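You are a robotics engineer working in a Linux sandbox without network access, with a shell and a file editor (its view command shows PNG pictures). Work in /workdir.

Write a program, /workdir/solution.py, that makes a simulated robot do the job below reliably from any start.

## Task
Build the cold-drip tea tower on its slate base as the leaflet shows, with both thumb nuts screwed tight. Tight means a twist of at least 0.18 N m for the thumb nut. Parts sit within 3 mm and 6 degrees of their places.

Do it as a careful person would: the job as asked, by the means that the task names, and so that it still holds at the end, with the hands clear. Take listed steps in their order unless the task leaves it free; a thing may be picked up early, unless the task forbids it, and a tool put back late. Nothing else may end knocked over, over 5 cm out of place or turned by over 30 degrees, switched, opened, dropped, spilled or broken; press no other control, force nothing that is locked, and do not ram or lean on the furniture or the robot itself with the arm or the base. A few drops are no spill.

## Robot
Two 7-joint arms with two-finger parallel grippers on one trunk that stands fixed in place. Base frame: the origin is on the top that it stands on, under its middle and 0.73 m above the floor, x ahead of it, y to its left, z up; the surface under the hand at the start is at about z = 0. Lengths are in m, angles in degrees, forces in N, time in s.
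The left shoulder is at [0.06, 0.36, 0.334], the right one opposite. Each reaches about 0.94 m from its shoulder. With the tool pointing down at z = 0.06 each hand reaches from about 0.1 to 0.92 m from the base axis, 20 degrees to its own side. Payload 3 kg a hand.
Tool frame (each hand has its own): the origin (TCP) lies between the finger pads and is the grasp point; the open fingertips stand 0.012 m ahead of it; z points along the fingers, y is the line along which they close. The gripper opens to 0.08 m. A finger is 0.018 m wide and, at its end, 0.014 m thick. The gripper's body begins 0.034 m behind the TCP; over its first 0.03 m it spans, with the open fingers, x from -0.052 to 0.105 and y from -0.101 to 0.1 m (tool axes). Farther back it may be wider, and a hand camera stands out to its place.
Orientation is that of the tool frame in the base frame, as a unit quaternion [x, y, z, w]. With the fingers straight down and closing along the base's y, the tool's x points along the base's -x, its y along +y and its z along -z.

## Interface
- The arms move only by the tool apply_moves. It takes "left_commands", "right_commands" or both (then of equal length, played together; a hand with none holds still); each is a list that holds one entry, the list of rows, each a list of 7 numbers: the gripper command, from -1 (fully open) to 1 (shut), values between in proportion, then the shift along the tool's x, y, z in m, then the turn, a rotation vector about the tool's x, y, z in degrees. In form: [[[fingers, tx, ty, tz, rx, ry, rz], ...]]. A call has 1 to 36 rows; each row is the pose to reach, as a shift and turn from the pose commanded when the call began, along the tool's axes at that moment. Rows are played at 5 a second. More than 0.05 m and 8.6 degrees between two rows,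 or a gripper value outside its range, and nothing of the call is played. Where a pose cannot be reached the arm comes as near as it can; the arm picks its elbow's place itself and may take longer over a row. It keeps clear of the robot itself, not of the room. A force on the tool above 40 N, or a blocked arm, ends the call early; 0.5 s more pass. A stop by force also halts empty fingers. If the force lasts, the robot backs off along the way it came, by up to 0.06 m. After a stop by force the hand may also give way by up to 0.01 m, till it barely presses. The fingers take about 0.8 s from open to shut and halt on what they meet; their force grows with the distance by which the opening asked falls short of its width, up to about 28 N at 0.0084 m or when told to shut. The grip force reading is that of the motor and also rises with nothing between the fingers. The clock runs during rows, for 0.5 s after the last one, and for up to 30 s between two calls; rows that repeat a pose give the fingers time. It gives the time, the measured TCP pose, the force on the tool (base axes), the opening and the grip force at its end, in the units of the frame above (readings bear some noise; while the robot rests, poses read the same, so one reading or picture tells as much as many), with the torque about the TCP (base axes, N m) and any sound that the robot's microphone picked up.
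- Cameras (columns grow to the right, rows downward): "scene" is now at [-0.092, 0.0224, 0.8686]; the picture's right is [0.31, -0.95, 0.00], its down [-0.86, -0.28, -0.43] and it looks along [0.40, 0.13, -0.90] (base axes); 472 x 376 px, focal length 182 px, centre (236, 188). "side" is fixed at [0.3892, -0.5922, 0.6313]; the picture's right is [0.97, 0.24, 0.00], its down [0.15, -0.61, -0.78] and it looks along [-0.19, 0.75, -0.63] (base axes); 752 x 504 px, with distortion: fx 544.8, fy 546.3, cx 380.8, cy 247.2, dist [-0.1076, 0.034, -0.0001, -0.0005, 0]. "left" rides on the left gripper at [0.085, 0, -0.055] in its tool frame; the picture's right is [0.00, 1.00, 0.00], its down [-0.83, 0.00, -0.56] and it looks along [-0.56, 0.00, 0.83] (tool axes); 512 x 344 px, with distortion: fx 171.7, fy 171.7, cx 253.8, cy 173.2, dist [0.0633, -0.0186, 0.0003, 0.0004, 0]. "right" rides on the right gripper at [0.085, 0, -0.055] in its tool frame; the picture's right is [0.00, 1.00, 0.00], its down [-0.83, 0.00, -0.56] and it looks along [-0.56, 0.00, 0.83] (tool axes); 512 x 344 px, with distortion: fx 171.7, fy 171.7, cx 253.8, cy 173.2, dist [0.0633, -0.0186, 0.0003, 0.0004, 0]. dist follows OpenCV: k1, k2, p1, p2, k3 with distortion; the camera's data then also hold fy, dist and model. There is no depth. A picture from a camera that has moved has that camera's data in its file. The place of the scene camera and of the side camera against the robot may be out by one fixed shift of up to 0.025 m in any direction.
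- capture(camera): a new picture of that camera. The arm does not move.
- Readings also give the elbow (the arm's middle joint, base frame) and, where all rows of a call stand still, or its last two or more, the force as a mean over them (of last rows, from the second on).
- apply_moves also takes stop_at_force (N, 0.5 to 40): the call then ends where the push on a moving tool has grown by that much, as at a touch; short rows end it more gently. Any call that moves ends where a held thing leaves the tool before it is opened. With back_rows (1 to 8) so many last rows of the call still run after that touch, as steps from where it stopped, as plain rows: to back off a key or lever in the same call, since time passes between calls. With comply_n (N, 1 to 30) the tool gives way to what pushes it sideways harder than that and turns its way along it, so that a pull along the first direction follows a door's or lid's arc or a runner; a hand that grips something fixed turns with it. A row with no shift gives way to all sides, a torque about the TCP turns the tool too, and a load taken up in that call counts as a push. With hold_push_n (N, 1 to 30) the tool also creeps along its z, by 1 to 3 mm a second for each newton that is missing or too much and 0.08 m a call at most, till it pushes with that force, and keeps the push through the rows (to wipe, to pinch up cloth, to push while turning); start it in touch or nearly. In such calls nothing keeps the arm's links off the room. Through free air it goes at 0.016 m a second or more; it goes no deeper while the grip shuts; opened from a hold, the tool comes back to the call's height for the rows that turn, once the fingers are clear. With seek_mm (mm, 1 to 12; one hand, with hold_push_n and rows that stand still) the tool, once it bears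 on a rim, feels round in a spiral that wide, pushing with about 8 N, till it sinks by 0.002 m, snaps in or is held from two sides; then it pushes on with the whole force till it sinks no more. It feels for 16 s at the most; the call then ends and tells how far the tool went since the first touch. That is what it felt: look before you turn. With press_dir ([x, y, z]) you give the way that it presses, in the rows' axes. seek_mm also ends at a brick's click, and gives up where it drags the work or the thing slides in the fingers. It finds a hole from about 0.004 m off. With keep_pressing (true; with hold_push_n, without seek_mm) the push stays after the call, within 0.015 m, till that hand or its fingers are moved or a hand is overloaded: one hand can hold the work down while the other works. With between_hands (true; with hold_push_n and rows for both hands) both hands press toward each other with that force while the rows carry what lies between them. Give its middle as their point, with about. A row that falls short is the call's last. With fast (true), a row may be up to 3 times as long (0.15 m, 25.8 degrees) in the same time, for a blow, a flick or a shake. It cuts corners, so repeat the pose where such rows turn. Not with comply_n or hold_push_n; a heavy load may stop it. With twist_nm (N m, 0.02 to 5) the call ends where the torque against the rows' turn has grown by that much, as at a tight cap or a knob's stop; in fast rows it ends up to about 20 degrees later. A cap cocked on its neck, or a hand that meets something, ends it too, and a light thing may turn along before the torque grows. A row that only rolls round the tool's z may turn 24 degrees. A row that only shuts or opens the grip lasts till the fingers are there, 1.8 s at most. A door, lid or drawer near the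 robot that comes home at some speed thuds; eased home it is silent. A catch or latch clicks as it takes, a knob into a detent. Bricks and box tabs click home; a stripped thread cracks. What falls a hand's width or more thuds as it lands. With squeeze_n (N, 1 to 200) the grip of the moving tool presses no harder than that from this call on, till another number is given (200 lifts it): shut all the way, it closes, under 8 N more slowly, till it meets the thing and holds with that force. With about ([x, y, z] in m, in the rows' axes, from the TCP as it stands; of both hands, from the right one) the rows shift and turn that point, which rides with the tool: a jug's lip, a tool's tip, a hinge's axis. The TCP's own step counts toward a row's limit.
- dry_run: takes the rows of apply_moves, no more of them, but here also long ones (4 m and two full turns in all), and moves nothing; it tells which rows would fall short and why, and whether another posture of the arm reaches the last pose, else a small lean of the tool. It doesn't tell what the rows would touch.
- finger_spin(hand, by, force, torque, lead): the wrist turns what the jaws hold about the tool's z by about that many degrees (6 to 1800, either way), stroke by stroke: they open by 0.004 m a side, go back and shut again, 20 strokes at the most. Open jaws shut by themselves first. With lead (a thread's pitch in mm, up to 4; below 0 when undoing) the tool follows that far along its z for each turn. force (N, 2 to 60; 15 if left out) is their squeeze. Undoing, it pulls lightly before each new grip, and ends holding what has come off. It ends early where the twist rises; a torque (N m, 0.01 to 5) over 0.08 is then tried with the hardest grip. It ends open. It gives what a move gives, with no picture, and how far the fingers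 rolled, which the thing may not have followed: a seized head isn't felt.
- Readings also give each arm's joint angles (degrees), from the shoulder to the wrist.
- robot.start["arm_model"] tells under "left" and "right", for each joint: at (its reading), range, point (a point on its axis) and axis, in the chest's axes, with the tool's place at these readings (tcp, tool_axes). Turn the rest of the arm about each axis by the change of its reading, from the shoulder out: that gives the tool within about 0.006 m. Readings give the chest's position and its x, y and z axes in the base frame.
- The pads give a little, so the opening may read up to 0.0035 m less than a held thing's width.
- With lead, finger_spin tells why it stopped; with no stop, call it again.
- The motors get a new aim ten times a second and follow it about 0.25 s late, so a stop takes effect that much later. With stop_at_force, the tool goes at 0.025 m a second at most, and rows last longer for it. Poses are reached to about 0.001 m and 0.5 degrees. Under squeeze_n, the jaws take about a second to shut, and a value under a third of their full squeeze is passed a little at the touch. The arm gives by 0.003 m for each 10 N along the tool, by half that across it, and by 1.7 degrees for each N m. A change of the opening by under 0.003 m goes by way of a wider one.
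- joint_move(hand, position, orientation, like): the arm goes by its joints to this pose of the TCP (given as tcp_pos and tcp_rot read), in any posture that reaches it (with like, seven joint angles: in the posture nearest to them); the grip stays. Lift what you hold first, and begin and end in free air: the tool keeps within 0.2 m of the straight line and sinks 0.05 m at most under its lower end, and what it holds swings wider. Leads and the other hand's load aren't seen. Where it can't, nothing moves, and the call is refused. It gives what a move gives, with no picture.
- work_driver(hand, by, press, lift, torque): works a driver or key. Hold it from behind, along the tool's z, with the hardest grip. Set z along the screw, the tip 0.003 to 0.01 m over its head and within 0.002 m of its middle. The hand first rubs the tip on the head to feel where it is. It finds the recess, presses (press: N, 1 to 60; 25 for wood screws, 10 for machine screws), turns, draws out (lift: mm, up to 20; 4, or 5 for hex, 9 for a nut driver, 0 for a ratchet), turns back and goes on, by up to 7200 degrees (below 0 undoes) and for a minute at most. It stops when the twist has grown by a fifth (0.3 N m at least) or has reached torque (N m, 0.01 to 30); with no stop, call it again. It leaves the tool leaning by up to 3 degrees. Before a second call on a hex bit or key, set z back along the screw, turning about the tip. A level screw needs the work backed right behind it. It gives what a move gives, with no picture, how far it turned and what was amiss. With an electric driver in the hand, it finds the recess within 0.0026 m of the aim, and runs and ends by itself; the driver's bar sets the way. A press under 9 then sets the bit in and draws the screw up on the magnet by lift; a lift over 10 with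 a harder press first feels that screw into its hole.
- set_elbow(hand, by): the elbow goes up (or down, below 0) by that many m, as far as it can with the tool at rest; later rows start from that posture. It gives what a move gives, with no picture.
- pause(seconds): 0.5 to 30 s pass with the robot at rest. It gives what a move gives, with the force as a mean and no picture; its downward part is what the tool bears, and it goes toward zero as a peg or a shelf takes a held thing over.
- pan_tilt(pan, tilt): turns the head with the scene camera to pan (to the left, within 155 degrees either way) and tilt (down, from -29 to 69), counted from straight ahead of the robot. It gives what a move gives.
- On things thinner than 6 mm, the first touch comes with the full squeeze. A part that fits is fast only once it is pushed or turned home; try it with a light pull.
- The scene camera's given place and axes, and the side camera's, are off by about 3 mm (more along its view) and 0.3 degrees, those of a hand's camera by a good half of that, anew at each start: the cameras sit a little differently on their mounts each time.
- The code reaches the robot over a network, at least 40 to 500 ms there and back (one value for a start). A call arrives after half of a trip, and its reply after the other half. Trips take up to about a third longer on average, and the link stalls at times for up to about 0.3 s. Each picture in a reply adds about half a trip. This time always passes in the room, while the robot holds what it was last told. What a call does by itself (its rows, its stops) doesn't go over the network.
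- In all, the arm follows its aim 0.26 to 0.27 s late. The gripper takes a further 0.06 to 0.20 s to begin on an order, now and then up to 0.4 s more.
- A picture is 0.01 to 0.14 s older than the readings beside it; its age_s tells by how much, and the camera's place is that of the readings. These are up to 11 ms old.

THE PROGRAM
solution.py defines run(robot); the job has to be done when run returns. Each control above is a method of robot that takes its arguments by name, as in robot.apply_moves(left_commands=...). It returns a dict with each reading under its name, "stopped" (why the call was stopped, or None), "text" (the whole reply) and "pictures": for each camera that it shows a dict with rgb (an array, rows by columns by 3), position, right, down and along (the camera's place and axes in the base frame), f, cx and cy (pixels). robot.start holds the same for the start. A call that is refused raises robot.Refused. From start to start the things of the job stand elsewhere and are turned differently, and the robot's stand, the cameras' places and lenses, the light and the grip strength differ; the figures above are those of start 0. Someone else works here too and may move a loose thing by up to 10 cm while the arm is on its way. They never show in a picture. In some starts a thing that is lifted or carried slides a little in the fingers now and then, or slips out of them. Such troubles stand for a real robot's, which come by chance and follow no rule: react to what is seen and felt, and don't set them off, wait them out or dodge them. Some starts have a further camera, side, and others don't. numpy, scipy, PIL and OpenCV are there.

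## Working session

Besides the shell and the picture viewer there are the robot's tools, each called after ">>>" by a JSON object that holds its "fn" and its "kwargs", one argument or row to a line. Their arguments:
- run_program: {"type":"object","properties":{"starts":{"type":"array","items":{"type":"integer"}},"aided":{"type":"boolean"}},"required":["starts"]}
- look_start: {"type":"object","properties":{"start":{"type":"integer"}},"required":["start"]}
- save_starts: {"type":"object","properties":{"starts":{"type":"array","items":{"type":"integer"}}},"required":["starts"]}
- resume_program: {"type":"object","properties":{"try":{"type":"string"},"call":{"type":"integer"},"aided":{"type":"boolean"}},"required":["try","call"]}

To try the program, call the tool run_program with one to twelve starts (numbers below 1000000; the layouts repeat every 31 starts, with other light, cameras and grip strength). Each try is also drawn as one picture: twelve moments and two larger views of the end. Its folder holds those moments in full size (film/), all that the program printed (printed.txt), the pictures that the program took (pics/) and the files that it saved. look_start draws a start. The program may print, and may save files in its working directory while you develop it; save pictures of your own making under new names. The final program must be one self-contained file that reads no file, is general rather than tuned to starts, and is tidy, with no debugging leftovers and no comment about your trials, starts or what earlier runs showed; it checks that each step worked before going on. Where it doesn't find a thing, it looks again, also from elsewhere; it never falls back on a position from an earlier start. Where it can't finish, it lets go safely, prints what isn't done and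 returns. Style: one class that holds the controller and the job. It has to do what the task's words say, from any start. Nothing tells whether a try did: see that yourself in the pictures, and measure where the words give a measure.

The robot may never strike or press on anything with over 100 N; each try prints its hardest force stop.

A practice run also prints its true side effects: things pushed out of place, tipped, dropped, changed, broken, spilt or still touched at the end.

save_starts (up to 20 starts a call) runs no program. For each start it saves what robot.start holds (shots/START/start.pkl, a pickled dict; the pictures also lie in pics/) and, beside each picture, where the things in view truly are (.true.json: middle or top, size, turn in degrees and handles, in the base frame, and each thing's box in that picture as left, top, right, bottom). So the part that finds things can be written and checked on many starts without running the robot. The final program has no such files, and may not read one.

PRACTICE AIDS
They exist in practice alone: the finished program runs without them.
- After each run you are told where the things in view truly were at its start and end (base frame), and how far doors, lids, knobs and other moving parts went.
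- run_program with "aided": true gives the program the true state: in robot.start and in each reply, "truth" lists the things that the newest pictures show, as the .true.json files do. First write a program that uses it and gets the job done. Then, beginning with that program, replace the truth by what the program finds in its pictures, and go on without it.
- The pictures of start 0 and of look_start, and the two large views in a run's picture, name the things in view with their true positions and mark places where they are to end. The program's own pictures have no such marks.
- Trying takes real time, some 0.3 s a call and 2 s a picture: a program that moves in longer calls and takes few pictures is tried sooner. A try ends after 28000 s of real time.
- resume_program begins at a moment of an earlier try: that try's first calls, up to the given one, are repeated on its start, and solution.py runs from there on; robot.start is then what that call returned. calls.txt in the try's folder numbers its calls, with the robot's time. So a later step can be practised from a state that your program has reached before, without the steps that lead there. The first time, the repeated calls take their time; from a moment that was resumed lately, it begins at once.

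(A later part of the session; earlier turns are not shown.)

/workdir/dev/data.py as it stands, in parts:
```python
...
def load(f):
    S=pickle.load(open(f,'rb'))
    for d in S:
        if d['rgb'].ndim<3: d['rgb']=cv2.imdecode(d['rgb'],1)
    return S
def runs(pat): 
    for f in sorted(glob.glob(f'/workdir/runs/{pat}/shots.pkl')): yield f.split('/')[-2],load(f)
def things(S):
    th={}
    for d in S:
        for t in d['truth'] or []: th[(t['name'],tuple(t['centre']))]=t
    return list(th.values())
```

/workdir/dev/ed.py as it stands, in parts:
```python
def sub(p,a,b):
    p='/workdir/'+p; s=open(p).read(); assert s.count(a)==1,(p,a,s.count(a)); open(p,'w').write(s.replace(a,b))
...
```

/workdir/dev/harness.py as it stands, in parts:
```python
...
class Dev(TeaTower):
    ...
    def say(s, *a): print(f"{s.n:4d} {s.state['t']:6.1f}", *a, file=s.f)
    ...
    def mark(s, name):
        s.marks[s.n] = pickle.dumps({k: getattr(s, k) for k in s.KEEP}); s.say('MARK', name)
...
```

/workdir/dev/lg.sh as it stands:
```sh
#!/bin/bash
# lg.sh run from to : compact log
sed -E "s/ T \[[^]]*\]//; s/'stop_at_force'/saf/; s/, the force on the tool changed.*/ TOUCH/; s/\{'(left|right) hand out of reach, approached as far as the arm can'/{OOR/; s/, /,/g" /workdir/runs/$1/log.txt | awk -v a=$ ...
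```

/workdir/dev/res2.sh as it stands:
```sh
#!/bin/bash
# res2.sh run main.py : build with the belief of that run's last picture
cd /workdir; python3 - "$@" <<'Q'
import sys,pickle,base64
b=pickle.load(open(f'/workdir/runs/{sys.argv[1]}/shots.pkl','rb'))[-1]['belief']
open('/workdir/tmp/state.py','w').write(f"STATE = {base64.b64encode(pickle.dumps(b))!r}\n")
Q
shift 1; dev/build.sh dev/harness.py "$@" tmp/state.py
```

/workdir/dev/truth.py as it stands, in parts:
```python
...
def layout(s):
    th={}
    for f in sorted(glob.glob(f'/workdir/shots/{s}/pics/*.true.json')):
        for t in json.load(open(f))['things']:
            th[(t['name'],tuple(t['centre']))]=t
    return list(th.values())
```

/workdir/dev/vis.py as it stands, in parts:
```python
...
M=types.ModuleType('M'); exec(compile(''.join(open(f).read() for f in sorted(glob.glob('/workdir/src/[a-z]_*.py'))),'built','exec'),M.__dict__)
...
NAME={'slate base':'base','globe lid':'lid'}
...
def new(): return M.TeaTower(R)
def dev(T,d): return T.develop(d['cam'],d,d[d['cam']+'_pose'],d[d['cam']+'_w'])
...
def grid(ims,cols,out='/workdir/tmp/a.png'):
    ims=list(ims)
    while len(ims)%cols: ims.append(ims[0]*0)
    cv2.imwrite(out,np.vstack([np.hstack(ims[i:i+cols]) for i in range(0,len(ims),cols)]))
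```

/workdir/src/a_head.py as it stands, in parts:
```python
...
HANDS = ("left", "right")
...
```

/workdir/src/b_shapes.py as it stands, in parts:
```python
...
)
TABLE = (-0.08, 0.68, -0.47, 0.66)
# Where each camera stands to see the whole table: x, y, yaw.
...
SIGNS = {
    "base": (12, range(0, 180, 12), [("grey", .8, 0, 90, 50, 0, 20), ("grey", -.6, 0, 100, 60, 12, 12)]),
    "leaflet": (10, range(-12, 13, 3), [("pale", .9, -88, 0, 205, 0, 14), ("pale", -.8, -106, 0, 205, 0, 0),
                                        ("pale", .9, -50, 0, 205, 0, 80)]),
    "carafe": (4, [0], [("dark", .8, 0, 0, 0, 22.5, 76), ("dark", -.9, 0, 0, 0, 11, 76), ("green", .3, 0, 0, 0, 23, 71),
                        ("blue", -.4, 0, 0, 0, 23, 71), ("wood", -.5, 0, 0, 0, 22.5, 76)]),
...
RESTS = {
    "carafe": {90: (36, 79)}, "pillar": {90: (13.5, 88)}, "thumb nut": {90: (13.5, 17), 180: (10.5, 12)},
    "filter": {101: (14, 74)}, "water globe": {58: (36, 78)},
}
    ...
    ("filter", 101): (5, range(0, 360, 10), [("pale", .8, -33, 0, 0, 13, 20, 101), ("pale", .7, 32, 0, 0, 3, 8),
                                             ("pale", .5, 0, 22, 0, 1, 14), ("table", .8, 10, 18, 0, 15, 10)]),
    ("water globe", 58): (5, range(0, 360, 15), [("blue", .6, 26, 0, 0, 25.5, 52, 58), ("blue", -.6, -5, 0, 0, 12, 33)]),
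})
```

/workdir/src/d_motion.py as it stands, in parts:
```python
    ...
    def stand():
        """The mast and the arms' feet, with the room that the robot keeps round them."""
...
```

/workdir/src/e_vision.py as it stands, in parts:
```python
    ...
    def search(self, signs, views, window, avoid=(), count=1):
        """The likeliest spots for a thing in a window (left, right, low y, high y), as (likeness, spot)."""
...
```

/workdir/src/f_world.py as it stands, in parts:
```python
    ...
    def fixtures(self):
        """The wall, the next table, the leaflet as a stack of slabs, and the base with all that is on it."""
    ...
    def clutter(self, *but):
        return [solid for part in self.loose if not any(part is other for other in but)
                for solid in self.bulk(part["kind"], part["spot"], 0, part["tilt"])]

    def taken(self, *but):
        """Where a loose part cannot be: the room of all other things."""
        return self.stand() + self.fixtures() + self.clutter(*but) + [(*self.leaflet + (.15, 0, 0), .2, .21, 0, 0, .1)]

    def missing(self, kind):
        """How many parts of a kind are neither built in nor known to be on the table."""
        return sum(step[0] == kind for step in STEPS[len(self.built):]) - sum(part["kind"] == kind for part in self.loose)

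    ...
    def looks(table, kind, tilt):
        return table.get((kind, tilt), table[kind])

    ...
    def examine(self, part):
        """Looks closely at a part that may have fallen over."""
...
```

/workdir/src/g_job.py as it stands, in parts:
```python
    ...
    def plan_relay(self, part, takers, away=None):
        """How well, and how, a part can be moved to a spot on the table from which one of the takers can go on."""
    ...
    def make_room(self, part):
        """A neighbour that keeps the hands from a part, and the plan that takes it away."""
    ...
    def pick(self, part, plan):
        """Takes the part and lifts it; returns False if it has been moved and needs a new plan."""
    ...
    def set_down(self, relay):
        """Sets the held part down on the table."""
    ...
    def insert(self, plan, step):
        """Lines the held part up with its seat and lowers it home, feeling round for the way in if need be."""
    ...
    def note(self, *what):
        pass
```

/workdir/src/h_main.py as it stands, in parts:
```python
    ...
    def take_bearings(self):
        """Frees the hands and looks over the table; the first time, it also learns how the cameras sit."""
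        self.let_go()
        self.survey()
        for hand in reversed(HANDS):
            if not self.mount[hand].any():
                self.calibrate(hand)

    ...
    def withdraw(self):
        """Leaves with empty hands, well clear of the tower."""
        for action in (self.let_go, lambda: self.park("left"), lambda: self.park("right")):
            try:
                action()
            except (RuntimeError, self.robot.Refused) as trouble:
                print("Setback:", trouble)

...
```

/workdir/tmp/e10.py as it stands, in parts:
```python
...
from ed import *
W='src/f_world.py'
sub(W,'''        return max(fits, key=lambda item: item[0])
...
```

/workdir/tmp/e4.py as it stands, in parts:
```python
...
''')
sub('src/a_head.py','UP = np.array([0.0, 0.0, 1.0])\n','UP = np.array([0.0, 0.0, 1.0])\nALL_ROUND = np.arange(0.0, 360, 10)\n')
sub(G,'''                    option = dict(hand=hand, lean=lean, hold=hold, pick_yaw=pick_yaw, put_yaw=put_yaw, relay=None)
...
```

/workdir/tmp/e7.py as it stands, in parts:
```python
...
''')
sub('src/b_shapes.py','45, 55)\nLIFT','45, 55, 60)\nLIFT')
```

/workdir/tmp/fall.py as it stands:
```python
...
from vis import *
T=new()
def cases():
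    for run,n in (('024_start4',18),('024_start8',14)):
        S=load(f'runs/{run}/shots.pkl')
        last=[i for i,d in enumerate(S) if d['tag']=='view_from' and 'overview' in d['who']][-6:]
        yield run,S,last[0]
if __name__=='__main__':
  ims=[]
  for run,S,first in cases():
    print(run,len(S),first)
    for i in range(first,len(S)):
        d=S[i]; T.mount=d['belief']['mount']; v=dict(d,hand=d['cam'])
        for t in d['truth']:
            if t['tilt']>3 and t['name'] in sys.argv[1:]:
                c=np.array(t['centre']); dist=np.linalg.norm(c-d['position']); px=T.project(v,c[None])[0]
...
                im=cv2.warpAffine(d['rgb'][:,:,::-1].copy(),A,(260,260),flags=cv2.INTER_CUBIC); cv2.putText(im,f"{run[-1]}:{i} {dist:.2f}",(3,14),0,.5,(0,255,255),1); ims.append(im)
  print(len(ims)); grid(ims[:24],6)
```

```bash
cd /workdir && W=220 dev/lg.sh 027_start4 0 9999 | grep -E "HOLE|EXAMINED|PLAN|SHOWS|SETBACK|PLACED|TRUTH|STOCK|TIGHTEN|TURNED" | cut -c1-260
```

```text
  26  748.1 STOCK yoke 0 0.9522 [ 0.4758  0.2095 93.2256]
  26  748.1 STOCK drip valve 0 0.9394 [ 0.3117 -0.2678  0.    ]
  26  748.1 STOCK pillar 90 0.9646 [  0.1186   0.2124 168.5857]
  26  748.1 STOCK pillar 90 0.95 [ 0.1399 -0.1515 11.4645]
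  26  748.1 STOCK leaf chamber 0 0.8828 [0.3194 0.3547 0.    ]
  26  748.1 STOCK carafe 90 0.7455 [  0.2661   0.2021 340.3621]
  26  748.1 STOCK water globe 58 0.5657 [ -0.0812   0.0029 207.6777]
  26  748.1 STOCK lid 0 0.9524 [ 0.1873 -0.2772  0.    ]
  26  748.1 STOCK filter 101 0.7672 [  0.437   -0.1637 230.3669]
  26  748.1 STOCK thumb nut 0 0.9594 [0.4386 0.0438 0.    ]
  26  748.1 STOCK thumb nut 0 0.9199 [ 0.5522 -0.3167  0.    ]
  26  748.1 STOCK missing True leaflet [ 0.6377  0.0095 -0.0383] base [ 0.2353 -0.0416 18.3844] [('yoke',[475.8,209.5],0),('drip valve',[311.7,-267.8],0),('pillar',[118.6,212.4],90),('pillar',[139.9,-151.5],90),('leaf ch
  26  748.1 TRUTH [('carafe',[0.265,0.202,0.036],90),('pillar',[0.146,-0.15,0.014],90),('filter',[0.435,-0.166,0.014],101),('thumb nut',[0.554,-0.316,0.011],180)]
  32  787.6 EXAMINED carafe 90 [  0.2661   0.2019 -19.3343] err [1.1,-0.1] z [-0.004,0.077] tilt 90
  32  787.6 PLAN right lean -15 yaws 180.0 None relay [array([0.28,0.2 ,0.  ]),0,np.int64(70),np.float64(340.0)] at [266.1,201.9] 90
  54  840.5 EXAMINED carafe 0 [0.2839 0.1989 0.244 ] err [0.9,-0.1] z [0.0,0.08] tilt 0
  54  840.5 PLAN right lean 0 yaws 70.0 40.0 relay None at [283.9,198.9] 0
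  76  876.7 PLACED carafe [1.0,-1.0] [0.02,0.1] tilt 0 yaw -128.0 -162.0
  76  876.7 SHOWS carafe 0.7871 [-0.2267 -0.0862 -0.2081]
  88  916.5 EXAMINED pillar 90 [ 0.1455 -0.1499 10.4881] err [-0.5,0.1] z [-0.003,0.03] tilt 90
  88  916.5 PLAN left lean 0 yaws 180.0 None relay [array([  0.48,  0.56,135.  ]),90,np.int64(0),np.float64(180.0)] at [145.5,-149.9] 90
 113  994.8 EXAMINED pillar 90 [  0.1264   0.2096 169.922 ] err [1.4,0.6] z [-0.003,0.03] tilt 90
 113  994.8 PLAN right lean -15 yaws 0.0 None relay [array([0.12,0.18,0.  ]),0,np.int64(70),np.float64(340.0)] at [126.4,209.6] 90
 136 1060.9 EXAMINED pillar 0 [0.1248 0.1779 0.0991] err [0.8,-0.1] z [0.0,0.09] tilt 0
 136 1060.9 PLAN right lean 15 yaws 330.0 10.0 relay None at [124.8,177.9] 0
 160 1111.7 PLACED pillar [0.6,-0.4] [0.02,0.11] tilt 0 yaw 142.0 -162.0
 160 1111.7 SHOWS pillar 0.8779 [0.159  0.4689 0.0361]
 174 1147.6 EXAMINED pillar 90 [  0.482    0.5602 134.4316] err [1.0,0.2] z [-0.003,0.03] tilt 90
 174 1147.6 PLAN left lean -15 yaws 180.0 None relay [array([0.48,0.56,0.  ]),0,np.int64(70),np.float64(30.0)] at [482.0,560.2] 90
 199 1203.9 EXAMINED pillar 0 [0.4823 0.5621 0.1307] err [0.3,1.1] z [0.0,0.09] tilt 0
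 199 1203.9 PLAN left lean 0 yaws 30.0 0.0 relay None at [482.3,562.1] 0
 233 1264.5 PLACED pillar [-0.6,0.4] [0.02,0.11] tilt 0 yaw 93.0 -162.0
 233 1264.5 SHOWS pillar 0.9339 [-1.1117  0.4947 -0.5006]
 243 1287.0 EXAMINED yoke 0 [ 0.4757  0.2086 93.4106] err [0.7,0.6] 0.4 z [0.0,0.014] tilt 0
 243 1287.0 PLAN left lean 0 yaws 220.0 220.0 relay None at [475.7,208.6] 0
 267 1329.1 PLACED yoke [1.0,0.0] [0.11,0.124] tilt 0 yaw -161.0 -162.0
 267 1329.1 SHOWS yoke 0.7178 [-0.0926  0.2743  0.2961]
 277 1351.8 HOLE 0.18808098
 277 1351.8 EXAMINED thumb nut 180 [0.4392 0.0432 0.1222] err [1.2,1.2] z [0.0,0.021] tilt 180
 277 1351.8 PLAN right lean 55 yaws 120.0 None relay [array([0.38,0.18,0.  ]),90,np.int64(-25),np.float64(0.0)] at [439.2,43.2] 180
 306 1437.2 EXAMINED thumb nut 90 [ 0.3789  0.1778 -0.7727] err [0.9,-0.2] z [-0.005,0.033] tilt 90
 306 1437.2 PLAN left lean -25 yaws 180.0 None relay [array([0.38,0.16,0.  ]),0,np.int64(55),np.float64(70.0)] at [378.9,177.8] 90
 340 1550.5 HOLE 0.9227654
 340 1550.5 EXAMINED thumb nut 0 [0.3822 0.1616 0.0993] err [1.2,-0.4] z [0.0,0.021] tilt 0
 340 1550.5 PLAN left lean 0 yaws 330.0 270.0 relay None at [382.2,161.6] 0
 367 1615.6 PLACED thumb nut [0.6,-0.4] [0.131,0.152] tilt 0 yaw 72.0 -162.0
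 367 1615.6 SHOWS thumb nut 0.7883 [-0.3248 -0.021  -0.183 ]
 370 1621.9 SHOWS thumb nut 0.6402 [-0.0251 -0.2421  0.0876]
 405 1818.0 TIGHTEN 0.36 stopped in row 3 (left hand): the torque grew by the amount asked; the commanded pose is now the measured one
 405 1818.0 TURNED 2550.0
 407 1819.7 PLACED thumb nut [0.3,-0.7] [0.124,0.145] tilt 0 yaw 51.0 -164.0
 421 1861.9 HOLE 0.27156273
 421 1861.9 EXAMINED thumb nut 180 [ 0.555  -0.3162 -9.2809] err [1.0,-0.2] z [0.0,0.021] tilt 180
 421 1861.9 PLAN right lean 55 yaws 270.0 None relay [array([  0.56, -0.38,315.  ]),90,np.int64(-25),np.float64(0.0)] at [555.0,-316.2] 180
 446 1923.8 EXAMINED thumb nut 90 [  0.5581  -0.3799 -45.4948] err [1.1,0.1] z [-0.002,0.029] tilt 90
 446 1923.8 PLAN right lean -25 yaws 180.0 None relay [array([ 0.56,-0.38, 0.  ]),0,np.int64(55),np.float64(130.0)] at [558.1,-379.9] 90
 472 1986.1 HOLE 1.0112354
 472 1986.1 EXAMINED thumb nut 0 [ 0.5595 -0.3788 -0.0492] err [0.5,0.2] z [0.0,0.021] tilt 0
 472 1986.1 PLAN right lean 0 yaws 0.0 40.0 relay None at [559.5,-378.8] 0
 494 2024.3 PLACED thumb nut [0.7,-0.3] [0.131,0.152] tilt 0 yaw -178.0 -164.0
 494 2024.3 SHOWS thumb nut 0.8508 [ 0.2918 -0.2245 -0.0546]
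 497 2033.6 SHOWS thumb nut 0.8372 [ 0.1337 -0.1279  0.1633]
 532 2228.8 TIGHTEN 0.36 stopped in row 13 (right hand): the torque grew by the amount asked; the commanded pose is now the measured one
 532 2228.8 TURNED 2550.0
 534 2230.6 PLACED thumb nut [-0.3,-0.3] [0.124,0.145] tilt 0 yaw 163.0 -164.0
 547 2267.0 EXAMINED leaf chamber 0 [ 0.3184  0.3531 -3.9013] err [-0.6,1.1] z [0.0,0.068] tilt 0
 547 2267.0 PLAN right lean 15 yaws 340.0 30.0 relay None at [318.4,353.1] 0
 589 2348.2 PLACED leaf chamber [1.0,0.0] [0.104,0.172] tilt 0 yaw 167.0 -164.0
 589 2348.2 SHOWS leaf chamber 0.4846 [0.7837 0.1975 0.0033]
 599 2367.9 EXAMINED filter 101 [   0.4376   -0.1648 -129.5512] err [2.6,1.2] z [-0.022,0.051] tilt 101
 599 2367.9 PLAN right lean 0 yaws 180.0 None relay [array([0.34,0.26,0.  ]),101,np.int64(0),np.float64(180.0)] at [437.6,-164.8] 101
 604 2378.3 SETBACK the filter was in the fingers' way
 628 2450.3 STOCK filter 101 0.726 [  0.5797  -0.2235 179.7114]
 628 2450.3 STOCK missing True leaflet [ 0.6377  0.0095 -0.0383] base [ 0.2358 -0.0402 15.6582] [('drip valve',[311.7,-267.8],0),('water globe',[-81.2,2.9],58),('lid',[187.3,-277.2],0),('filter',[579.7,-223.5],101)]
 628 2450.3 TRUTH [('filter',[0.435,-0.166,0.014],101)]
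 638 2482.1 SETBACK the filter is not where it seemed to be
 662 2552.8 STOCK filter 101 0.7742 [  0.4357  -0.1651 230.6858]
 662 2552.8 STOCK missing True leaflet [ 0.6377  0.0095 -0.0383] base [ 0.2358 -0.0402 15.6582] [('drip valve',[311.7,-267.8],0),('water globe',[-81.2,2.9],58),('lid',[187.3,-277.2],0),('filter',[435.7,-165.1],101)]
 662 2552.8 TRUTH [('filter',[0.435,-0.166,0.014],101)]
 672 2578.4 EXAMINED filter 101 [   0.4374   -0.1647 -129.5181] err [2.4,1.3] z [-0.022,0.051] tilt 101
 672 2578.4 PLAN right lean 0 yaws 180.0 None relay [array([0.34,0.26,0.  ]),101,np.int64(0),np.float64(180.0)] at [437.4,-164.7] 101
 677 2588.6 SETBACK the filter was in the fingers' way
 701 2660.9 STOCK filter 101 0.8445 [  0.436   -0.1645 231.5884]
 701 2660.9 STOCK missing True leaflet [ 0.6377  0.0095 -0.0383] base [ 0.2358 -0.0402 15.6582] [('drip valve',[311.7,-267.8],0),('water globe',[-81.2,2.9],58),('lid',[187.3,-277.2],0),('filter',[436.0,-164.5],101)]
 701 2660.9 TRUTH [('filter',[0.435,-0.166,0.014],101)]
 711 2686.6 EXAMINED filter 101 [   0.4375   -0.1649 -129.0828] err [2.5,1.1] z [-0.022,0.051] tilt 101
 711 2686.6 PLAN right lean 0 yaws 180.0 None relay [array([0.34,0.26,0.  ]),101,np.int64(0),np.float64(180.0)] at [437.5,-164.9] 101
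 716 2696.7 SETBACK the filter was in the fingers' way
 740 2768.7 STOCK filter 101 0.7675 [  0.436   -0.165  230.5328]
 740 2768.7 STOCK missing True leaflet [ 0.6377  0.0095 -0.0383] base [ 0.2358 -0.0402 15.6582] [('drip valve',[311.7,-267.8],0),('water globe',[-81.2,2.9],58),('lid',[187.3,-277.2],0),('filter',[436.0,-165.0],101)]
 740 2768.7 TRUTH [('filter',[0.435,-0.166,0.014],101)]
 750 2794.2 EXAMINED filter 101 [   0.4375   -0.1652 -129.4818] err [2.5,0.8] z [-0.022,0.051] tilt 101
 750 2794.2 PLAN right lean 0 yaws 180.0 None relay [array([0.34,0.26,0.  ]),101,np.int64(0),np.float64(180.0)] at [437.5,-165.2] 101
 755 2804.7 SETBACK the filter was in the fingers' way
 779 2876.8 STOCK filter 101 0.6593 [  0.6739  -0.2342 182.9173]
 779 2876.8 STOCK missing True leaflet [ 0.6377  0.0095 -0.0383] base [ 0.2358 -0.0402 15.6582] [('drip valve',[311.7,-267.8],0),('water globe',[-81.2,2.9],58),('lid',[187.3,-277.2],0),('filter',[673.9,-234.2],101)]
 779 2876.8 TRUTH [('filter',[0.435,-0.166,0.014],101)]
 789 2907.4 SETBACK the filter is not where it seemed to be
 813 2978.7 STOCK filter 101 0.7845 [  0.4357  -0.1653 230.4013]
 813 2978.7 STOCK missing True leaflet [ 0.6377  0.0095 -0.0383] base [ 0.2358 -0.0402 15.6582] [('drip valve',[311.7,-267.8],0),('water globe',[-81.2,2.9],58),('lid',[187.3,-277.2],0),('filter',[435.7,-165.3],101)]
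 813 2978.7 TRUTH [('filter',[0.435,-0.166,0.014],101)]
 823 3004.5 EXAMINED filter 101 [   0.4373   -0.1647 -129.1994] err [2.3,1.3] z [-0.022,0.051] tilt 101
 823 3004.5 PLAN right lean 0 yaws 180.0 None relay [array([0.34,0.26,0.  ]),101,np.int64(0),np.float64(180.0)] at [437.3,-164.7] 101
 828 3014.6 SETBACK the filter was in the fingers' way
```

```bash
cd /workdir && W=220 dev/lg.sh 027_start4 598 606 | grep -v LIES; cat dev/vis.py dev/data.py; cat tmp/fall2.py
```

```text
 599 2367.9     r 2r  p [441.2,-144.9,125.2] [77.7,9.9] F [-0.7,-0.4,0.1] w 0.0801 0.0 q [28,7,3,144,-13,36,-36]  
 599 2367.9 EXAMINED filter 101 [   0.4376   -0.1648 -129.5512] err [2.6,1.2] z [-0.022,0.051] tilt 101
 599 2367.9 PLAN right lean 0 yaws 180.0 None relay [array([0.34,0.26,0.  ]),101,np.int64(0),np.float64(180.0)] at [437.6,-164.8] 101
 600 2372.8     r 8r  p [415.7,-191.4,114.2] [50.6,0.1] F [-0.1,0.2,-1.0] w 0.0323 0.1 q [24,1,1,157,0,22,-25]  
 601 2374.0     r joint_move  p [415.7,-191.3,114.1] [50.6,0.1] F [-0.1,-0.1,-1.1] w 0.0323 0.1 q [24,1,1,157,0,22,-25]  
 602 2374.0 SEEN filter 0.012 0.5186 0.7172
 602 2374.0 FIND filter True moved [-0.1,0.9] err [2.5,2.1] z [-0.022,0.051] tilt 101
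 603 2376.7     r 5r  p [416.3,-190.5,43.7] [49.4,0.0] F [0.0,-0.2,0.0] w 0.0323 0.1 q [25,16,0,155,-1,9,-23]  
 604 2378.3     r 10r {saf: 3} p [416.2,-189.8,39.6] [49.4,-0.0] F [-0.4,-0.8,0.3] w 0.0323 0.1 q [25,16,1,155,-1,9,-23] stopped in row 3 (right hand): the force on the tool changed by as much as was asked; the comma 
 604 2378.3 SETBACK the filter was in the fingers' way
 604 2378.3 MARK recover
 605 2383.4     r 21r  p [415.2,-189.6,339.5] [49.4,0.0] F [1.2,0.2,1.0] w 0.0323 0.0 q [24,-28,2,145,1,62,-24]  
 606 2391.0     r 33r  p [-52.2,-780.0,361.0] [-104.8,0.2] F [-0.2,0.1,-0.4] w 0.0323 0.1 q [-52,-31,-46,135,-24,69,20]  
import sys,pickle,glob,types,time
sys.path[:0]=['/workdir/dev']
import numpy as np,cv2
from data import *
M=types.ModuleType('M'); exec(compile(''.join(open(f).read() for f in sorted(glob.glob('/workdir/src/[a-z]_*.py'))),'built','exec'),M.__dict__)
np.set_printoptions(precision=2,suppress=True,linewidth=200)
NAME={'slate base':'base','globe lid':'lid'}
class R: start=pickle.load(open('/workdir/shots/0/start.pkl','rb'))
def new(): return M.TeaTower(R)
def dev(T,d): return T.develop(d['cam'],d,d[d['cam']+'_pose'],d[d['cam']+'_w'])
def place(t): return np.array([*t['centre'][:2],t['foot_top_z'][0]]),M.TeaTower.turn('z',np.radians(t['yaw']))
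def overlay(T,shape,pl,view,size=400,reach=2,pad=8):
    e=T.edges(shape,pl,view,reach)
    if not len(e): return np.zeros((size,size,3),np.uint8)
    px=T.project(view,pl[0]+e[:,:3]@pl[1].T); c=(px.min(0)+px.max(0))/2; sc=size/((px.max(0)-px.min(0)).max()+2*pad)
    A=np.array([[-sc,0,size/2+sc*c[0]],[0,-sc,size/2+sc*c[1]]])
    im=cv2.warpAffine((255*(view['rgb'][:,:,::-1]/255)**.7*(0.6+0.4*view['free'][...,None])).astype(np.uint8),A,(size,size),flags=cv2.INTER_CUBIC)
    f=lambda p:tuple(np.round((A[:,:2]@p+A[:,2])*16).astype(int))
    for p,q,w in zip(px,e[:,3:5],e[:,7]):
        cv2.circle(im,f(p),20,(0,0,255),-1,cv2.LINE_AA,4)
        if w>0.3: cv2.circle(im,f(q),18,(0,255,0),-1,cv2.LINE_AA,4)
    return im
def grid(ims,cols,out='/workdir/tmp/a.png'):
    ims=list(ims)
    while len(ims)%cols: ims.append(ims[0]*0)
    cv2.imwrite(out,np.vstack([np.hstack(ims[i:i+cols]) for i in range(0,len(ims),cols)]))
import pickle,glob,numpy as np,cv2
def load(f):
    S=pickle.load(open(f,'rb'))
    for d in S:
        if d['rgb'].ndim<3: d['rgb']=cv2.imdecode(d['rgb'],1)
    return S
def runs(pat): 
    for f in sorted(glob.glob(f'/workdir/runs/{pat}/shots.pkl')): yield f.split('/')[-2],load(f)
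def things(S):
    th={}
    for d in S:
        for t in d['truth'] or []: th[(t['name'],tuple(t['centre']))]=t
    return list(th.values())
import sys; sys.path[:0]=['dev','tmp']
from vis import *
from fall import cases
def world(S,first):
    T=new(); b=S[first]['belief']; T.mount=b['mount']; T.base=b['base']; T.leaflet=b['leaflet']
    th={}
    for d in S[first:]:
        for t in d['truth']: th[t['name'],tuple(np.round(t['centre'],2))]=t
    parts=[]
    for t in th.values():
        k=NAME.get(t['name'],t['name'])
        if k in M.PARTS: parts.append(dict(kind=k,spot=np.array([*t['centre'][:2],t['yaw']]),tilt=t['tilt'] if t['tilt']>3 else 0,true=t))
    return T,parts
if __name__=='__main__':
  for run,S,first in cases():
    T,parts=world(S,first); V=[dev(T,d) for d in S[first:]]
    T.upset=set(M.PARTS); T.note=lambda *a: print('   ',*[np.round(x,3) if not isinstance(x,str) else x for x in a])
    t0=time.time(); print(run,T.take_stock(V[:6]),time.time()-t0)
    for p in parts: print(p['kind'],p['tilt'],np.round(p['spot'],3).tolist())
```

```bash
cd /workdir && cat > tmp/g1.py <<'E'
import sys; sys.path[:0]=['dev','tmp']
from vis import *
S=load('runs/027_start4/shots.pkl')
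T=new(); b=S[6]['belief']; T.mount=b['mount']; T.base=b['base']; T.leaflet=b['leaflet']
V=[dev(T,d) for d in S[:6]]
for kind in ('water globe','filter','carafe'):
  for tilt in (0,*M.RESTS[kind]):
    print(kind,tilt,[(round(s,2),np.round(p,3).tolist()) for s,p in T.search(T.looks(M.SIGNS,kind,tilt),V,M.TABLE,T.taken(),3)])
grid([d['rgb'][:,:,::-1] for d in S[:6]],3)
E
OMP_NUM_THREADS=1 python3 tmp/g1.py; tail -3 runs/024_start8/calls.txt; cat tmp/fall.py | head -30
```

```text
water globe 0 [(np.float64(0.44), [0.36, -0.124, 0.0]), (np.float64(0.44), [0.36, -0.124, 0.0]), (np.float64(0.4), [-0.064, -0.002, 0.0])]
water globe 58 [(np.float64(0.57), [-0.081, 0.003, 207.678]), (np.float64(0.55), [-0.081, 0.086, 213.639]), (np.float64(0.53), [-0.081, -0.066, 121.063])]
filter 0 [(np.float64(0.66), [0.055, -0.275, 0.0]), (np.float64(0.55), [0.076, -0.273, 0.0]), (np.float64(0.48), [0.627, -0.221, 0.0])]
filter 101 [(np.float64(0.77), [0.437, -0.164, 230.367]), (np.float64(0.72), [0.58, -0.224, 181.098]), (np.float64(0.67), [0.609, -0.228, 183.276])]
carafe 0 [(np.float64(0.28), [0.316, 0.198, 0.0]), (np.float64(0.27), [0.301, 0.162, 0.0]), (np.float64(0.25), [0.305, 0.151, 0.0])]
carafe 90 [(np.float64(0.75), [0.266, 0.202, 340.362]), (np.float64(0.52), [0.263, 0.179, 356.527]), (np.float64(0.41), [0.273, 0.227, 346.445])]
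230 544.3 s apply_moves
231 545.3 s joint_move
232 545.4 s capture
import sys,os; sys.path.insert(0,'dev')
from vis import *
T=new()
def cases():
    for run,n in (('024_start4',18),('024_start8',14)):
        S=load(f'runs/{run}/shots.pkl')
        last=[i for i,d in enumerate(S) if d['tag']=='view_from' and 'overview' in d['who']][-6:]
        yield run,S,last[0]
if __name__=='__main__':
  ims=[]
  for run,S,first in cases():
    print(run,len(S),first)
    for i in range(first,len(S)):
        d=S[i]; T.mount=d['belief']['mount']; v=dict(d,hand=d['cam'])
        for t in d['truth']:
            if t['tilt']>3 and t['name'] in sys.argv[1:]:
                c=np.array(t['centre']); dist=np.linalg.norm(c-d['position']); px=T.project(v,c[None])[0]
                if dist>float(os.environ.get("D",.5)) or not(20<px[0]<490 and 20<px[1]<250): continue
                sc=260/(172*float(os.environ.get("Z",.14))/dist); A=np.array([[-sc,0,130+sc*px[0]],[0,-sc,130+sc*px[1]]])
                im=cv2.warpAffine(d['rgb'][:,:,::-1].copy(),A,(260,260),flags=cv2.INTER_CUBIC); cv2.putText(im,f"{run[-1]}:{i} {dist:.2f}",(3,14),0,.5,(0,255,255),1); ims.append(im)
  print(len(ims)); grid(ims[:24],6)
```

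View /workdir/tmp/a.png

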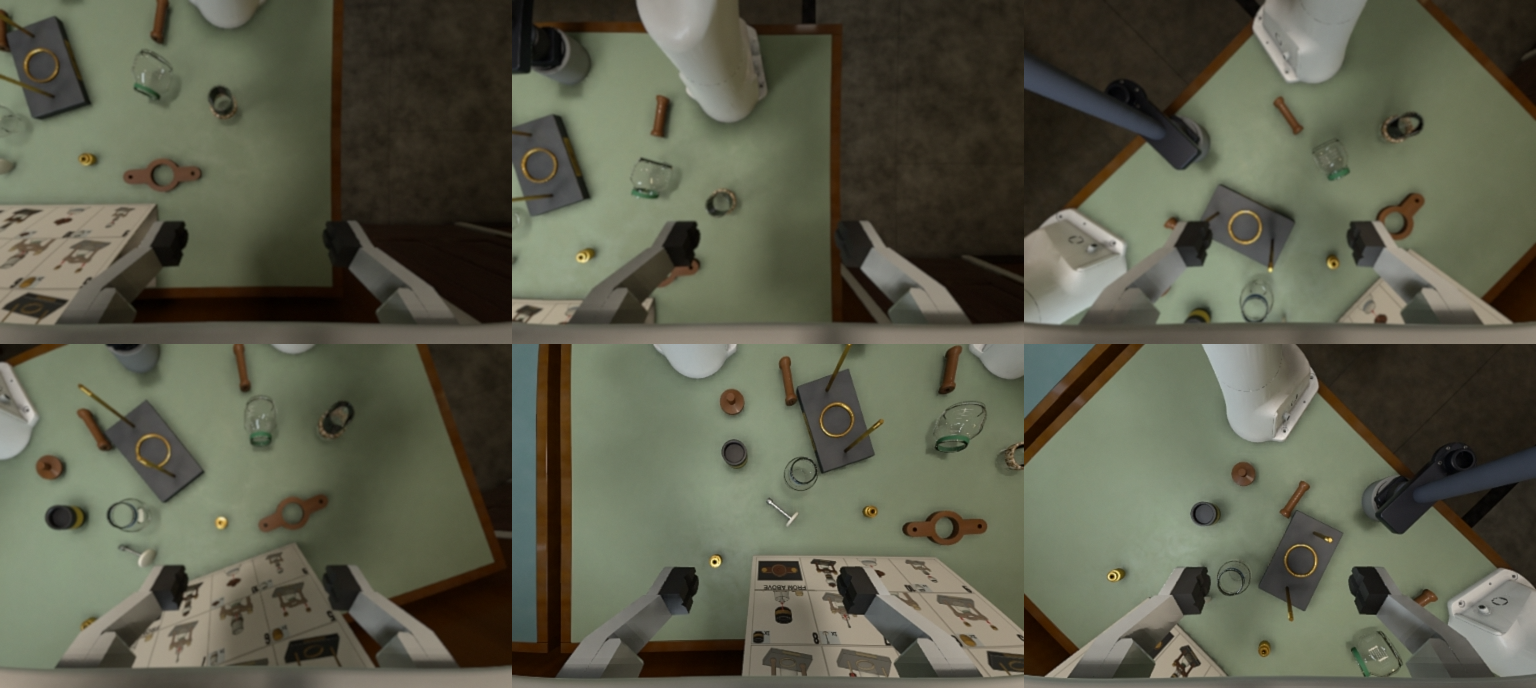

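```bash
cd /workdir && cat dev/ed.py && cat > tmp/g2.py <<'E'
import sys; sys.path[:0]=['dev','tmp']
from vis import *
sets=[]
S=load('runs/027_start4/shots.pkl')
idx=[i for i,d in enumerate(S) if d['tag']=='view_from' and 'overview' in d['who']]
for g in (idx[:6],idx[6:12],idx[-6:]): sets.append((S[g[-1]]['belief'],[S[i] for i in g]))
S=load('runs/024_start8/shots.pkl')
idx=[i for i,d in enumerate(S) if d['tag']=='view_from' and 'overview' in d['who']]
sets.append((S[-1]['belief'],[S[i] for i in idx[-6:]]))
M.SIGNS['filter',101]=(5, range(0, 360, 10), [("pale", .8, -33, 0, 0, 13, 20, 101), ("pale", .7, 32, 0, 0, 3, 8),
                                             ("pale", .5, 0, 22, 0, 1, 14), ("table", .8, 10, 18, 0, 15, 10),("pale",-.4,-33,0,0,32,20)])
M.SIGNS['water globe',58]=(5, range(0, 360, 15), [("blue", .6, 26, 0, 0, 25.5, 52, 58), ("blue", -.6, -5, 0, 0, 12, 33),("table",.6,0,0,0,55,30)])
for b,D in sets:
  T=new(); T.mount=b['mount']; T.base=b['base']; T.leaflet=b['leaflet']; T.built=b['built']
  V=[dev(T,d) for d in D]
  print([(t['name'],t['centre'],t['tilt']) for t in things(D) if t['name'] in ('water globe','filter')])
  for kind in ('water globe','filter'):
    for tilt in (0,*M.RESTS[kind]):
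      print('  ',kind,tilt,[(round(float(s),2),np.round(p,3).tolist()) for s,p in T.search(T.looks(M.SIGNS,kind,tilt),V,M.TABLE,T.taken(),3)])
E
OMP_NUM_THREADS=1 python3 tmp/g2.py
```

```text
def sub(p,a,b):
    p='/workdir/'+p; s=open(p).read(); assert s.count(a)==1,(p,a,s.count(a)); open(p,'w').write(s.replace(a,b))
def method(p,name,text):
    """replace the method of that name (with its decorator) by text"""
    import re
    p='/workdir/'+p; s=open(p).read(); m=re.search(r'(    @staticmethod\n)?    def '+name+r'\(',s); assert m,name
    n=re.search(r'\n\n(?=    (def |@|# ---)|\n*def |\n*\Z)',s[m.end():]); e=m.end()+n.start() if n else len(s)-1
    t=text.strip('\n')
    open(p,'w').write(s[:m.start()]+t+s[e:] if t else s[:m.start()]+s[e+2:])
[('filter', [0.435, -0.166, 0.014], 101), ('water globe', [0.359, -0.125, 0.037], 0)]
   water globe 0 [(0.44, [0.36, -0.124, 0.0]), (0.44, [0.36, -0.124, 0.0]), (0.4, [-0.064, -0.002, 0.0])]
   water globe 58 [(0.42, [0.056, -0.036, 135.873]), (0.39, [0.064, 0.003, 211.49]), (0.37, [0.065, 0.033, 210.329])]
   filter 0 [(0.66, [0.055, -0.275, 0.0]), (0.55, [0.076, -0.273, 0.0]), (0.48, [0.627, -0.221, 0.0])]
   filter 101 [(0.79, [0.437, -0.164, 229.629]), (0.45, [0.582, -0.226, 347.447]), (0.33, [0.089, -0.288, 143.147])]
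[('filter', [0.435, -0.166, 0.014], 101), ('water globe', [0.359, -0.125, 0.037], 0)]
   water globe 0 [(0.46, [0.36, -0.124, 0.0]), (0.37, [-0.068, -0.002, 0.0]), (0.32, [-0.081, 0.039, 0.0])]
   water globe 58 [(0.49, [0.055, -0.036, 134.493]), (0.48, [0.068, -0.013, 150.297]), (0.41, [0.063, 0.035, 211.72])]
   filter 0 [(0.66, [0.055, -0.275, 0.0]), (0.48, [0.619, -0.222, 0.0]), (0.47, [0.058, 0.278, 0.0])]
   filter 101 [(0.74, [0.437, -0.164, 230.331]), (0.46, [0.58, -0.225, 347.769]), (0.37, [0.593, -0.231, -5.253])]
[('filter', [0.435, -0.166, 0.014], 101), ('water globe', [0.359, -0.125, 0.037], 0)]
   water globe 0 [(0.45, [0.36, -0.124, 0.0]), (0.45, [0.36, -0.124, 0.0]), (0.39, [-0.068, -0.003, 0.0])]
   water globe 58 [(0.44, [0.064, -0.026, 146.458]), (0.39, [0.065, 0.034, 210.28]), (0.37, [0.047, -0.049, 120.283])]
   filter 0 [(0.67, [0.055, -0.275, 0.0]), (0.55, [0.076, -0.272, 0.0]), (0.47, [0.622, -0.221, 0.0])]
   filter 101 [(0.77, [0.436, -0.165, 230.154]), (0.45, [0.581, -0.226, 348.349]), (0.3, [0.088, -0.287, 145.272])]
[('filter', [0.212, 0.236, 0.014], 101), ('water globe', [0.531, -0.207, 0.036], 58)]
   water globe 0 [(0.53, [0.493, -0.2, 0.0]), (0.41, [0.466, -0.189, 0.0]), (0.4, [0.511, -0.171, 0.0])]
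   water globe 58 [(0.76, [0.481, -0.22, 30.686]), (0.74, [0.491, -0.175, 285.12]), (0.71, [0.517, -0.171, 260.418])]
   filter 0 [(0.64, [0.054, -0.277, 0.0]), (0.53, [0.076, -0.274, 0.0]), (0.48, [0.074, 0.277, 0.0])]
   filter 101 [(0.87, [0.21, 0.236, -0.675]), (0.85, [0.21, 0.235, 0.34]), (0.85, [0.21, 0.235, 0.34])]
```

```bash
cd /workdir && cat dev/truth.py | head -30; cat tmp/plan.py | head -40; ls runs | tr '\n' ' '
```

```text
import pickle,json,glob,numpy as np
def layout(s):
    th={}
    for f in sorted(glob.glob(f'/workdir/shots/{s}/pics/*.true.json')):
        for t in json.load(open(f))['things']:
            th[(t['name'],tuple(t['centre']))]=t
    return list(th.values())
import sys; sys.path.insert(0,'dev')
from vis import *
from truth import layout
def setup(n):
    T=new(); L=layout(n)
    for t in L:
        k=NAME.get(t['name'],t['name']); sp=np.array([*t['centre'][:2],t['yaw']])
        if k=='leaflet': T.leaflet=sp+(0,0,90); T.leaflet[2]=(T.leaflet[2]+90)%180-90
        elif k=='base': T.base=sp
        else: T.loose.append(dict(kind=k,spot=sp*(1,1,k=='yoke'),tilt=0,unsure=False))
    return T
if __name__=='__main__':
  for n in map(int,sys.argv[1:]):
    T=setup(n); out=[]; t0=time.time()
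    for step in M.STEPS:
        ps=[p for p in T.loose if p['kind']==step[0]]
        if not ps: out.append(step[0]+':ABSENT'); T.built.append(step); continue
        part=min(ps,key=lambda p:np.linalg.norm(p['spot'][:2]-T.seat(step[1])[:2])); s=step[0].split()[-1][:4]+':'
        for _ in range(4):
            p=T.plan(part,step)
            if p is None: s+='FAIL'+str(part['spot']); break
            m=T.stance(p['hand'],step[0],p['hold'],p['lean'],part['spot'],(0,.1),T.surroundings(p['hand'],part))[0]
            s+=f"{p['hand'][0]}{p['lean'] or ''}"+(f"({m:.1f})" if m<1 else '')
            if p['relay'] is None:
                m=T.stance(p['hand'],step[0],p['hold'],p['lean'],T.seat(step[1]),(step[3],T.approach(step)),T.around_seat(p['hand'],part,step))[0]
                s+=(f"[{m:.1f}]" if m<1 else ''); break
            s+='>'; part['spot']=p['relay']['spot']
        out.append(s); T.loose=[o for o in T.loose if o is not part]; T.built.append(step)
    print(n,' '.join(out),f'{time.time()-t0:.0f}s',flush=True)
002_start1 004_start0 005_start0 006_start11 007_start0 007_start1 007_start2 007_start3 007_start4 007_start5 008_start10 008_start13 008_start14 008_start16 008_start17 008_start19 008_start22 008_start24 008_start27 008_start30 008_start7 008_start9 009_start0 009_start11 009_start21 009_start27 009_start28 009_start4 010_start4 011_start11 012_start0 013_start0 013_start11 013_start28 013_start4 014_start0 014_start11 014_start28 014_start4 015_start28 016_start28 017_start28 018_start28 019_start28 020_start28 021_start0 021_start1 021_start10 021_start11 021_start2 021_start3 021_start4 021_start5 021_start6 021_start7 021_start8 021_start9 022_start0 023_start6 024_start4 024_start8 025_start24 026_start24 027_start4 
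```

```bash
cd /workdir && cat > tmp/g3.py <<'E'
import sys; sys.path[:0]=['dev','tmp']
from vis import *
from truth import layout
P=[]
for n in range(31):
    for t in layout(n):
        if t['name']!='leaflet': P.append((n,t['name'],*t['centre'][:2]))
print('min x',sorted(P,key=lambda p:p[2])[:6])
print('mast',sorted(P,key=lambda p:np.hypot(p[2],p[3]))[:4])
print('max x',sorted(P,key=lambda p:-p[2])[:3]); print('y',sorted(P,key=lambda p:p[3])[:2],sorted(P,key=lambda p:p[3])[-2:])
for run,S in list(runs('021_*'))+list(runs('008_*')):
    D=[d for d in S if d['tag']=='view_from' and 'overview' in d.get('who',['overview'])][:6]
    if len(D)<6: D=S[:6]
    T=new(); V=[dev(T,d) for d in D]; th=things(D)
    T.leaflet=T.search(M.SIGNS["leaflet"], V, (.45, .8, -.35, .55))[0][1]
    T.base=T.search(M.SIGNS["base"], V, M.TABLE,T.stand()+T.fixtures())[0][1]
    out=[]
    for kind in M.PARTS:
        tr=[np.array(t['centre'][:2]) for t in th if NAME.get(t['name'],t['name'])==kind]
        F=T.search(M.SIGNS[kind],V,M.TABLE,T.taken(),4)
        ok=[min([np.linalg.norm(p[:2]-c) for c in tr]+[9])<.02 for s,p in F]
        good=[s for (s,p),o in zip(F,ok) if o]; bad=[(s,p) for (s,p),o in zip(F,ok) if not o]
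        g=min(good[:len(tr)]) if good else 0; b=bad[0][0] if bad else 0
        if g<.6 or g-b<.2: out.append(f"{kind} {g:.2f}/{b:.2f}@{np.round(bad[0][1][:2],2) if bad else ''}")
        for (s,p),o in zip(F,ok):
            if o and not any(np.linalg.norm(q['spot'][:2]-p[:2])<.02 for q in T.loose): T.loose.append(dict(kind=kind,spot=p,tilt=0))
    print(run,out,flush=True)
E
OMP_NUM_THREADS=1 timeout 570 python3 tmp/g3.py
```

```text
min x [(10, 'leaf chamber', -0.012, 0.197), (29, 'drip valve', 0.048, -0.098), (6, 'globe lid', 0.054, -0.197), (30, 'thumb nut', 0.057, 0.229), (24, 'leaf chamber', 0.063, 0.201), (17, 'pillar', 0.07, 0.139)]
mast [(29, 'drip valve', 0.048, -0.098), (6, 'thumb nut', 0.11, -0.012), (19, 'pillar', 0.11, 0.046), (0, 'filter', 0.097, 0.07)]
max x [(14, 'drip valve', 0.586, -0.163), (2, 'drip valve', 0.581, -0.24), (18, 'pillar', 0.579, -0.098)]
y [(11, 'globe lid', 0.4, -0.404), (7, 'pillar', 0.324, -0.372)] [(5, 'carafe', 0.178, 0.58), (27, 'leaf chamber', 0.272, 0.592)]
021_start0 []
021_start1 ['water globe 0.63/0.44@[-0.05 -0.04]']
021_start10 []
021_start11 ['water globe 0.58/0.34@[-0.07 -0.01]', 'thumb nut 0.58/0.37@[-0.08 -0.18]']
021_start2 []
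021_start3 ['water globe 0.53/0.40@[-0.07 -0.  ]']
021_start4 ['thumb nut 0.61/0.45@[-0.07  0.17]']
021_start5 []
021_start6 []
021_start7 ['yoke 0.00/0.00@[ 0.03 -0.47]', 'drip valve 0.00/0.00@[ 0.03 -0.47]', 'pillar 0.00/0.00@[ 0.03 -0.47]', 'leaf chamber 0.00/0.00@[ 0.03 -0.47]', 'carafe 0.00/0.00@[ 0.03 -0.47]', 'water globe 0.00/0.00@[ 0.03 -0.47]', 'lid 0.00/0.00@[ 0.03 -0.47]', 'filter 0.00/0.00@[ 0.03 -0.47]', 'thumb nut 0.00/0.00@[ 0.03 -0.47]']
021_start8 ['water globe 0.53/0.35@[-0.07  0.02]']
021_start9 []
008_start10 []
008_start13 []
008_start14 []
008_start16 []
008_start17 []
008_start19 []
008_start22 []
008_start24 []
008_start27 []
008_start30 []
008_start7 []
008_start9 []
```

```bash
cd /workdir && W=250 dev/lg.sh 021_start7 0 40 | head -50; cat runs/021_start7/printed.txt | head
```

```text
   1    1.4     l 3r  p [484.3,-25.8,360.4] [-0.0,0.0] F [-0.1,-0.1,0.1] w 0.0802 0.1 q [39,3,4,110,0,66,42]  
   2    3.9     r 8r  p [694.8,-359.7,359.7] [-0.0,0.0] F [-1.4,0.2,-0.3] w 0.0799 0.0 q [-1,14,1,96,0,70,0]  
   2    3.9 EXC Traceback (most recent call last):
EXC RuntimeError('the right hand did not get through: no way')
built 0 cpu 2
```

```bash
cd /workdir && python3 - <<'E'
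import sys; sys.path.insert(0,'dev')
from ed import *
sub('src/b_shapes.py','''("pale", .5, 0, 22, 0, 1, 14), ("table", .8, 10, 18, 0, 15, 10)]),''','''("pale", .5, 0, 22, 0, 1, 14), ("table", .8, 10, 18, 0, 15, 10),
                                             ("pale", -.4, -33, 0, 0, 32, 20)]),''')
sub('src/b_shapes.py','''[("blue", .6, 26, 0, 0, 25.5, 52, 58), ("blue", -.6, -5, 0, 0, 12, 33)]),''','''[("blue", .6, 26, 0, 0, 25.5, 52, 58), ("blue", -.6, -5, 0, 0, 12, 33),
                                                 ("table", .6, 0, 0, 0, 55, 30)]),''')
sub('src/a_head.py','TABLE = (-0.08,','TABLE = (-0.05,')
sub('src/f_world.py','''        return self.stand() + self.fixtures() + self.clutter(*but) + [(*self.leaflet + (.15, 0, 0), .2, .21, 0, 0, .1)]''',
'''        hidden = [(*self.leaflet + (.15, 0, 0), .2, .21, 0, 0, .1), (-.05, 0, 0, .05, 0, .075, 0, .1)]
        return self.stand() + self.fixtures() + self.clutter(*but) + hidden''')
E
cat > dev/m_right2.py <<'E'
class Main(Dev):
    def main(s):
        s.loose=[]; s.upset=set(M_UPSET); s.take_bearings()
        for kind in M_UPSET:
            for _ in range(7):
                try:
                    s.mark(kind)
                    if s.missing(kind): s.take_bearings()
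                    part=[p for p in s.loose if p['kind']==kind][0]
                    if part['unsure']: s.examine(part)
                    if not part['tilt']: break
                    plan=s.plan_relay(part,HANDS)[1]
                    if plan is None: part,plan=s.make_room(part)
                    s.note('plan',None,part,plan)
                    if s.pick(part,plan): s.set_down(plan['relay'])
                except RuntimeError as e:
                    s.say('SETBACK',e); s.take_bearings()
        s.withdraw()
M_UPSET=['water globe','filter','carafe','pillar']
E
dev/res2.sh 024_start8 dev/m_right2.py
```

```text
Traceback (most recent call last):
  File "<stdin>", line 7, in <module>
  File "/workdir/dev/ed.py", line 2, in sub
    p='/workdir/'+p; s=open(p).read(); assert s.count(a)==1,(p,a,s.count(a)); open(p,'w').write(s.replace(a,b))
                                              ^^^^^^^^^^^^^
AssertionError: ('/workdir/src/a_head.py', 'TABLE = (-0.08,', 0)
```

>>> {"fn": "resume_program", "kwargs": {
  "try": "024_start8",
  "call": 232,
  "aided": true
}}

```text
start 8: the program ran to its end; ended at 2260 s after 653 calls; force stops 0; side effects: none; picture: runs/028_start8/film.png
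truly, at the start (base frame, m): slate base middle [0.293, 0.034, 0.07], turned -178.0 degrees; carafe middle [0.327, 0.173, 0.04], turned 154.0 degrees; pillar middle [0.47, 0.094, 0.045], turned -178.0 degrees; pillar middle [0.125, 0.018, 0.045], turned 172.0 degrees; yoke middle [0.453, 0.308, 0.007], turned -96.0 degrees; leaf chamber middle [0.124, 0.151, 0.034], turned -109.0 degrees; filter middle [0.213, 0.237, 0.039], turned 165.0 degrees; drip valve middle [0.311, -0.154, 0.02], turned -176.0 degrees; water globe middle [0.486, -0.2, 0.037], turned -96.0 degrees; globe lid middle [0.304, -0.312, 0.014], turned 11.0 degrees; thumb nut middle [0.216, 0.317, 0.011], turned -77.0 degrees; thumb nut middle [0.447, 0.048, 0.011], turned 73.0 degrees; leaflet middle [0.645, 0.081, 0.133], turned -89.0 degrees
truly, at the end (base frame, m): slate base middle [0.293, 0.034, 0.07], turned -178.0 degrees; carafe middle [0.343, 0.19, 0.036], turned 139.0 degrees; pillar middle [0.515, 0.126, 0.014], turned 10.0 degrees; pillar middle [0.125, 0.018, 0.045], turned 172.0 degrees; yoke middle [0.453, 0.308, 0.007], turned -96.0 degrees; leaf chamber middle [0.036, 0.137, 0.034], turned -109.0 degrees; filter middle [0.543, -0.364, 0.039], turned -57.0 degrees; drip valve middle [0.256, -0.164, 0.02], turned -178.0 degrees; water globe middle [0.53, -0.207, 0.036], turned -98.0 degrees; globe lid middle [0.233, -0.351, 0.014], turned 11.0 degrees; thumb nut middle [0.216, 0.317, 0.011], turned -77.0 degrees; thumb nut middle [0.447, 0.048, 0.011], turned 73.0 degrees
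built 0 cpu 120
```

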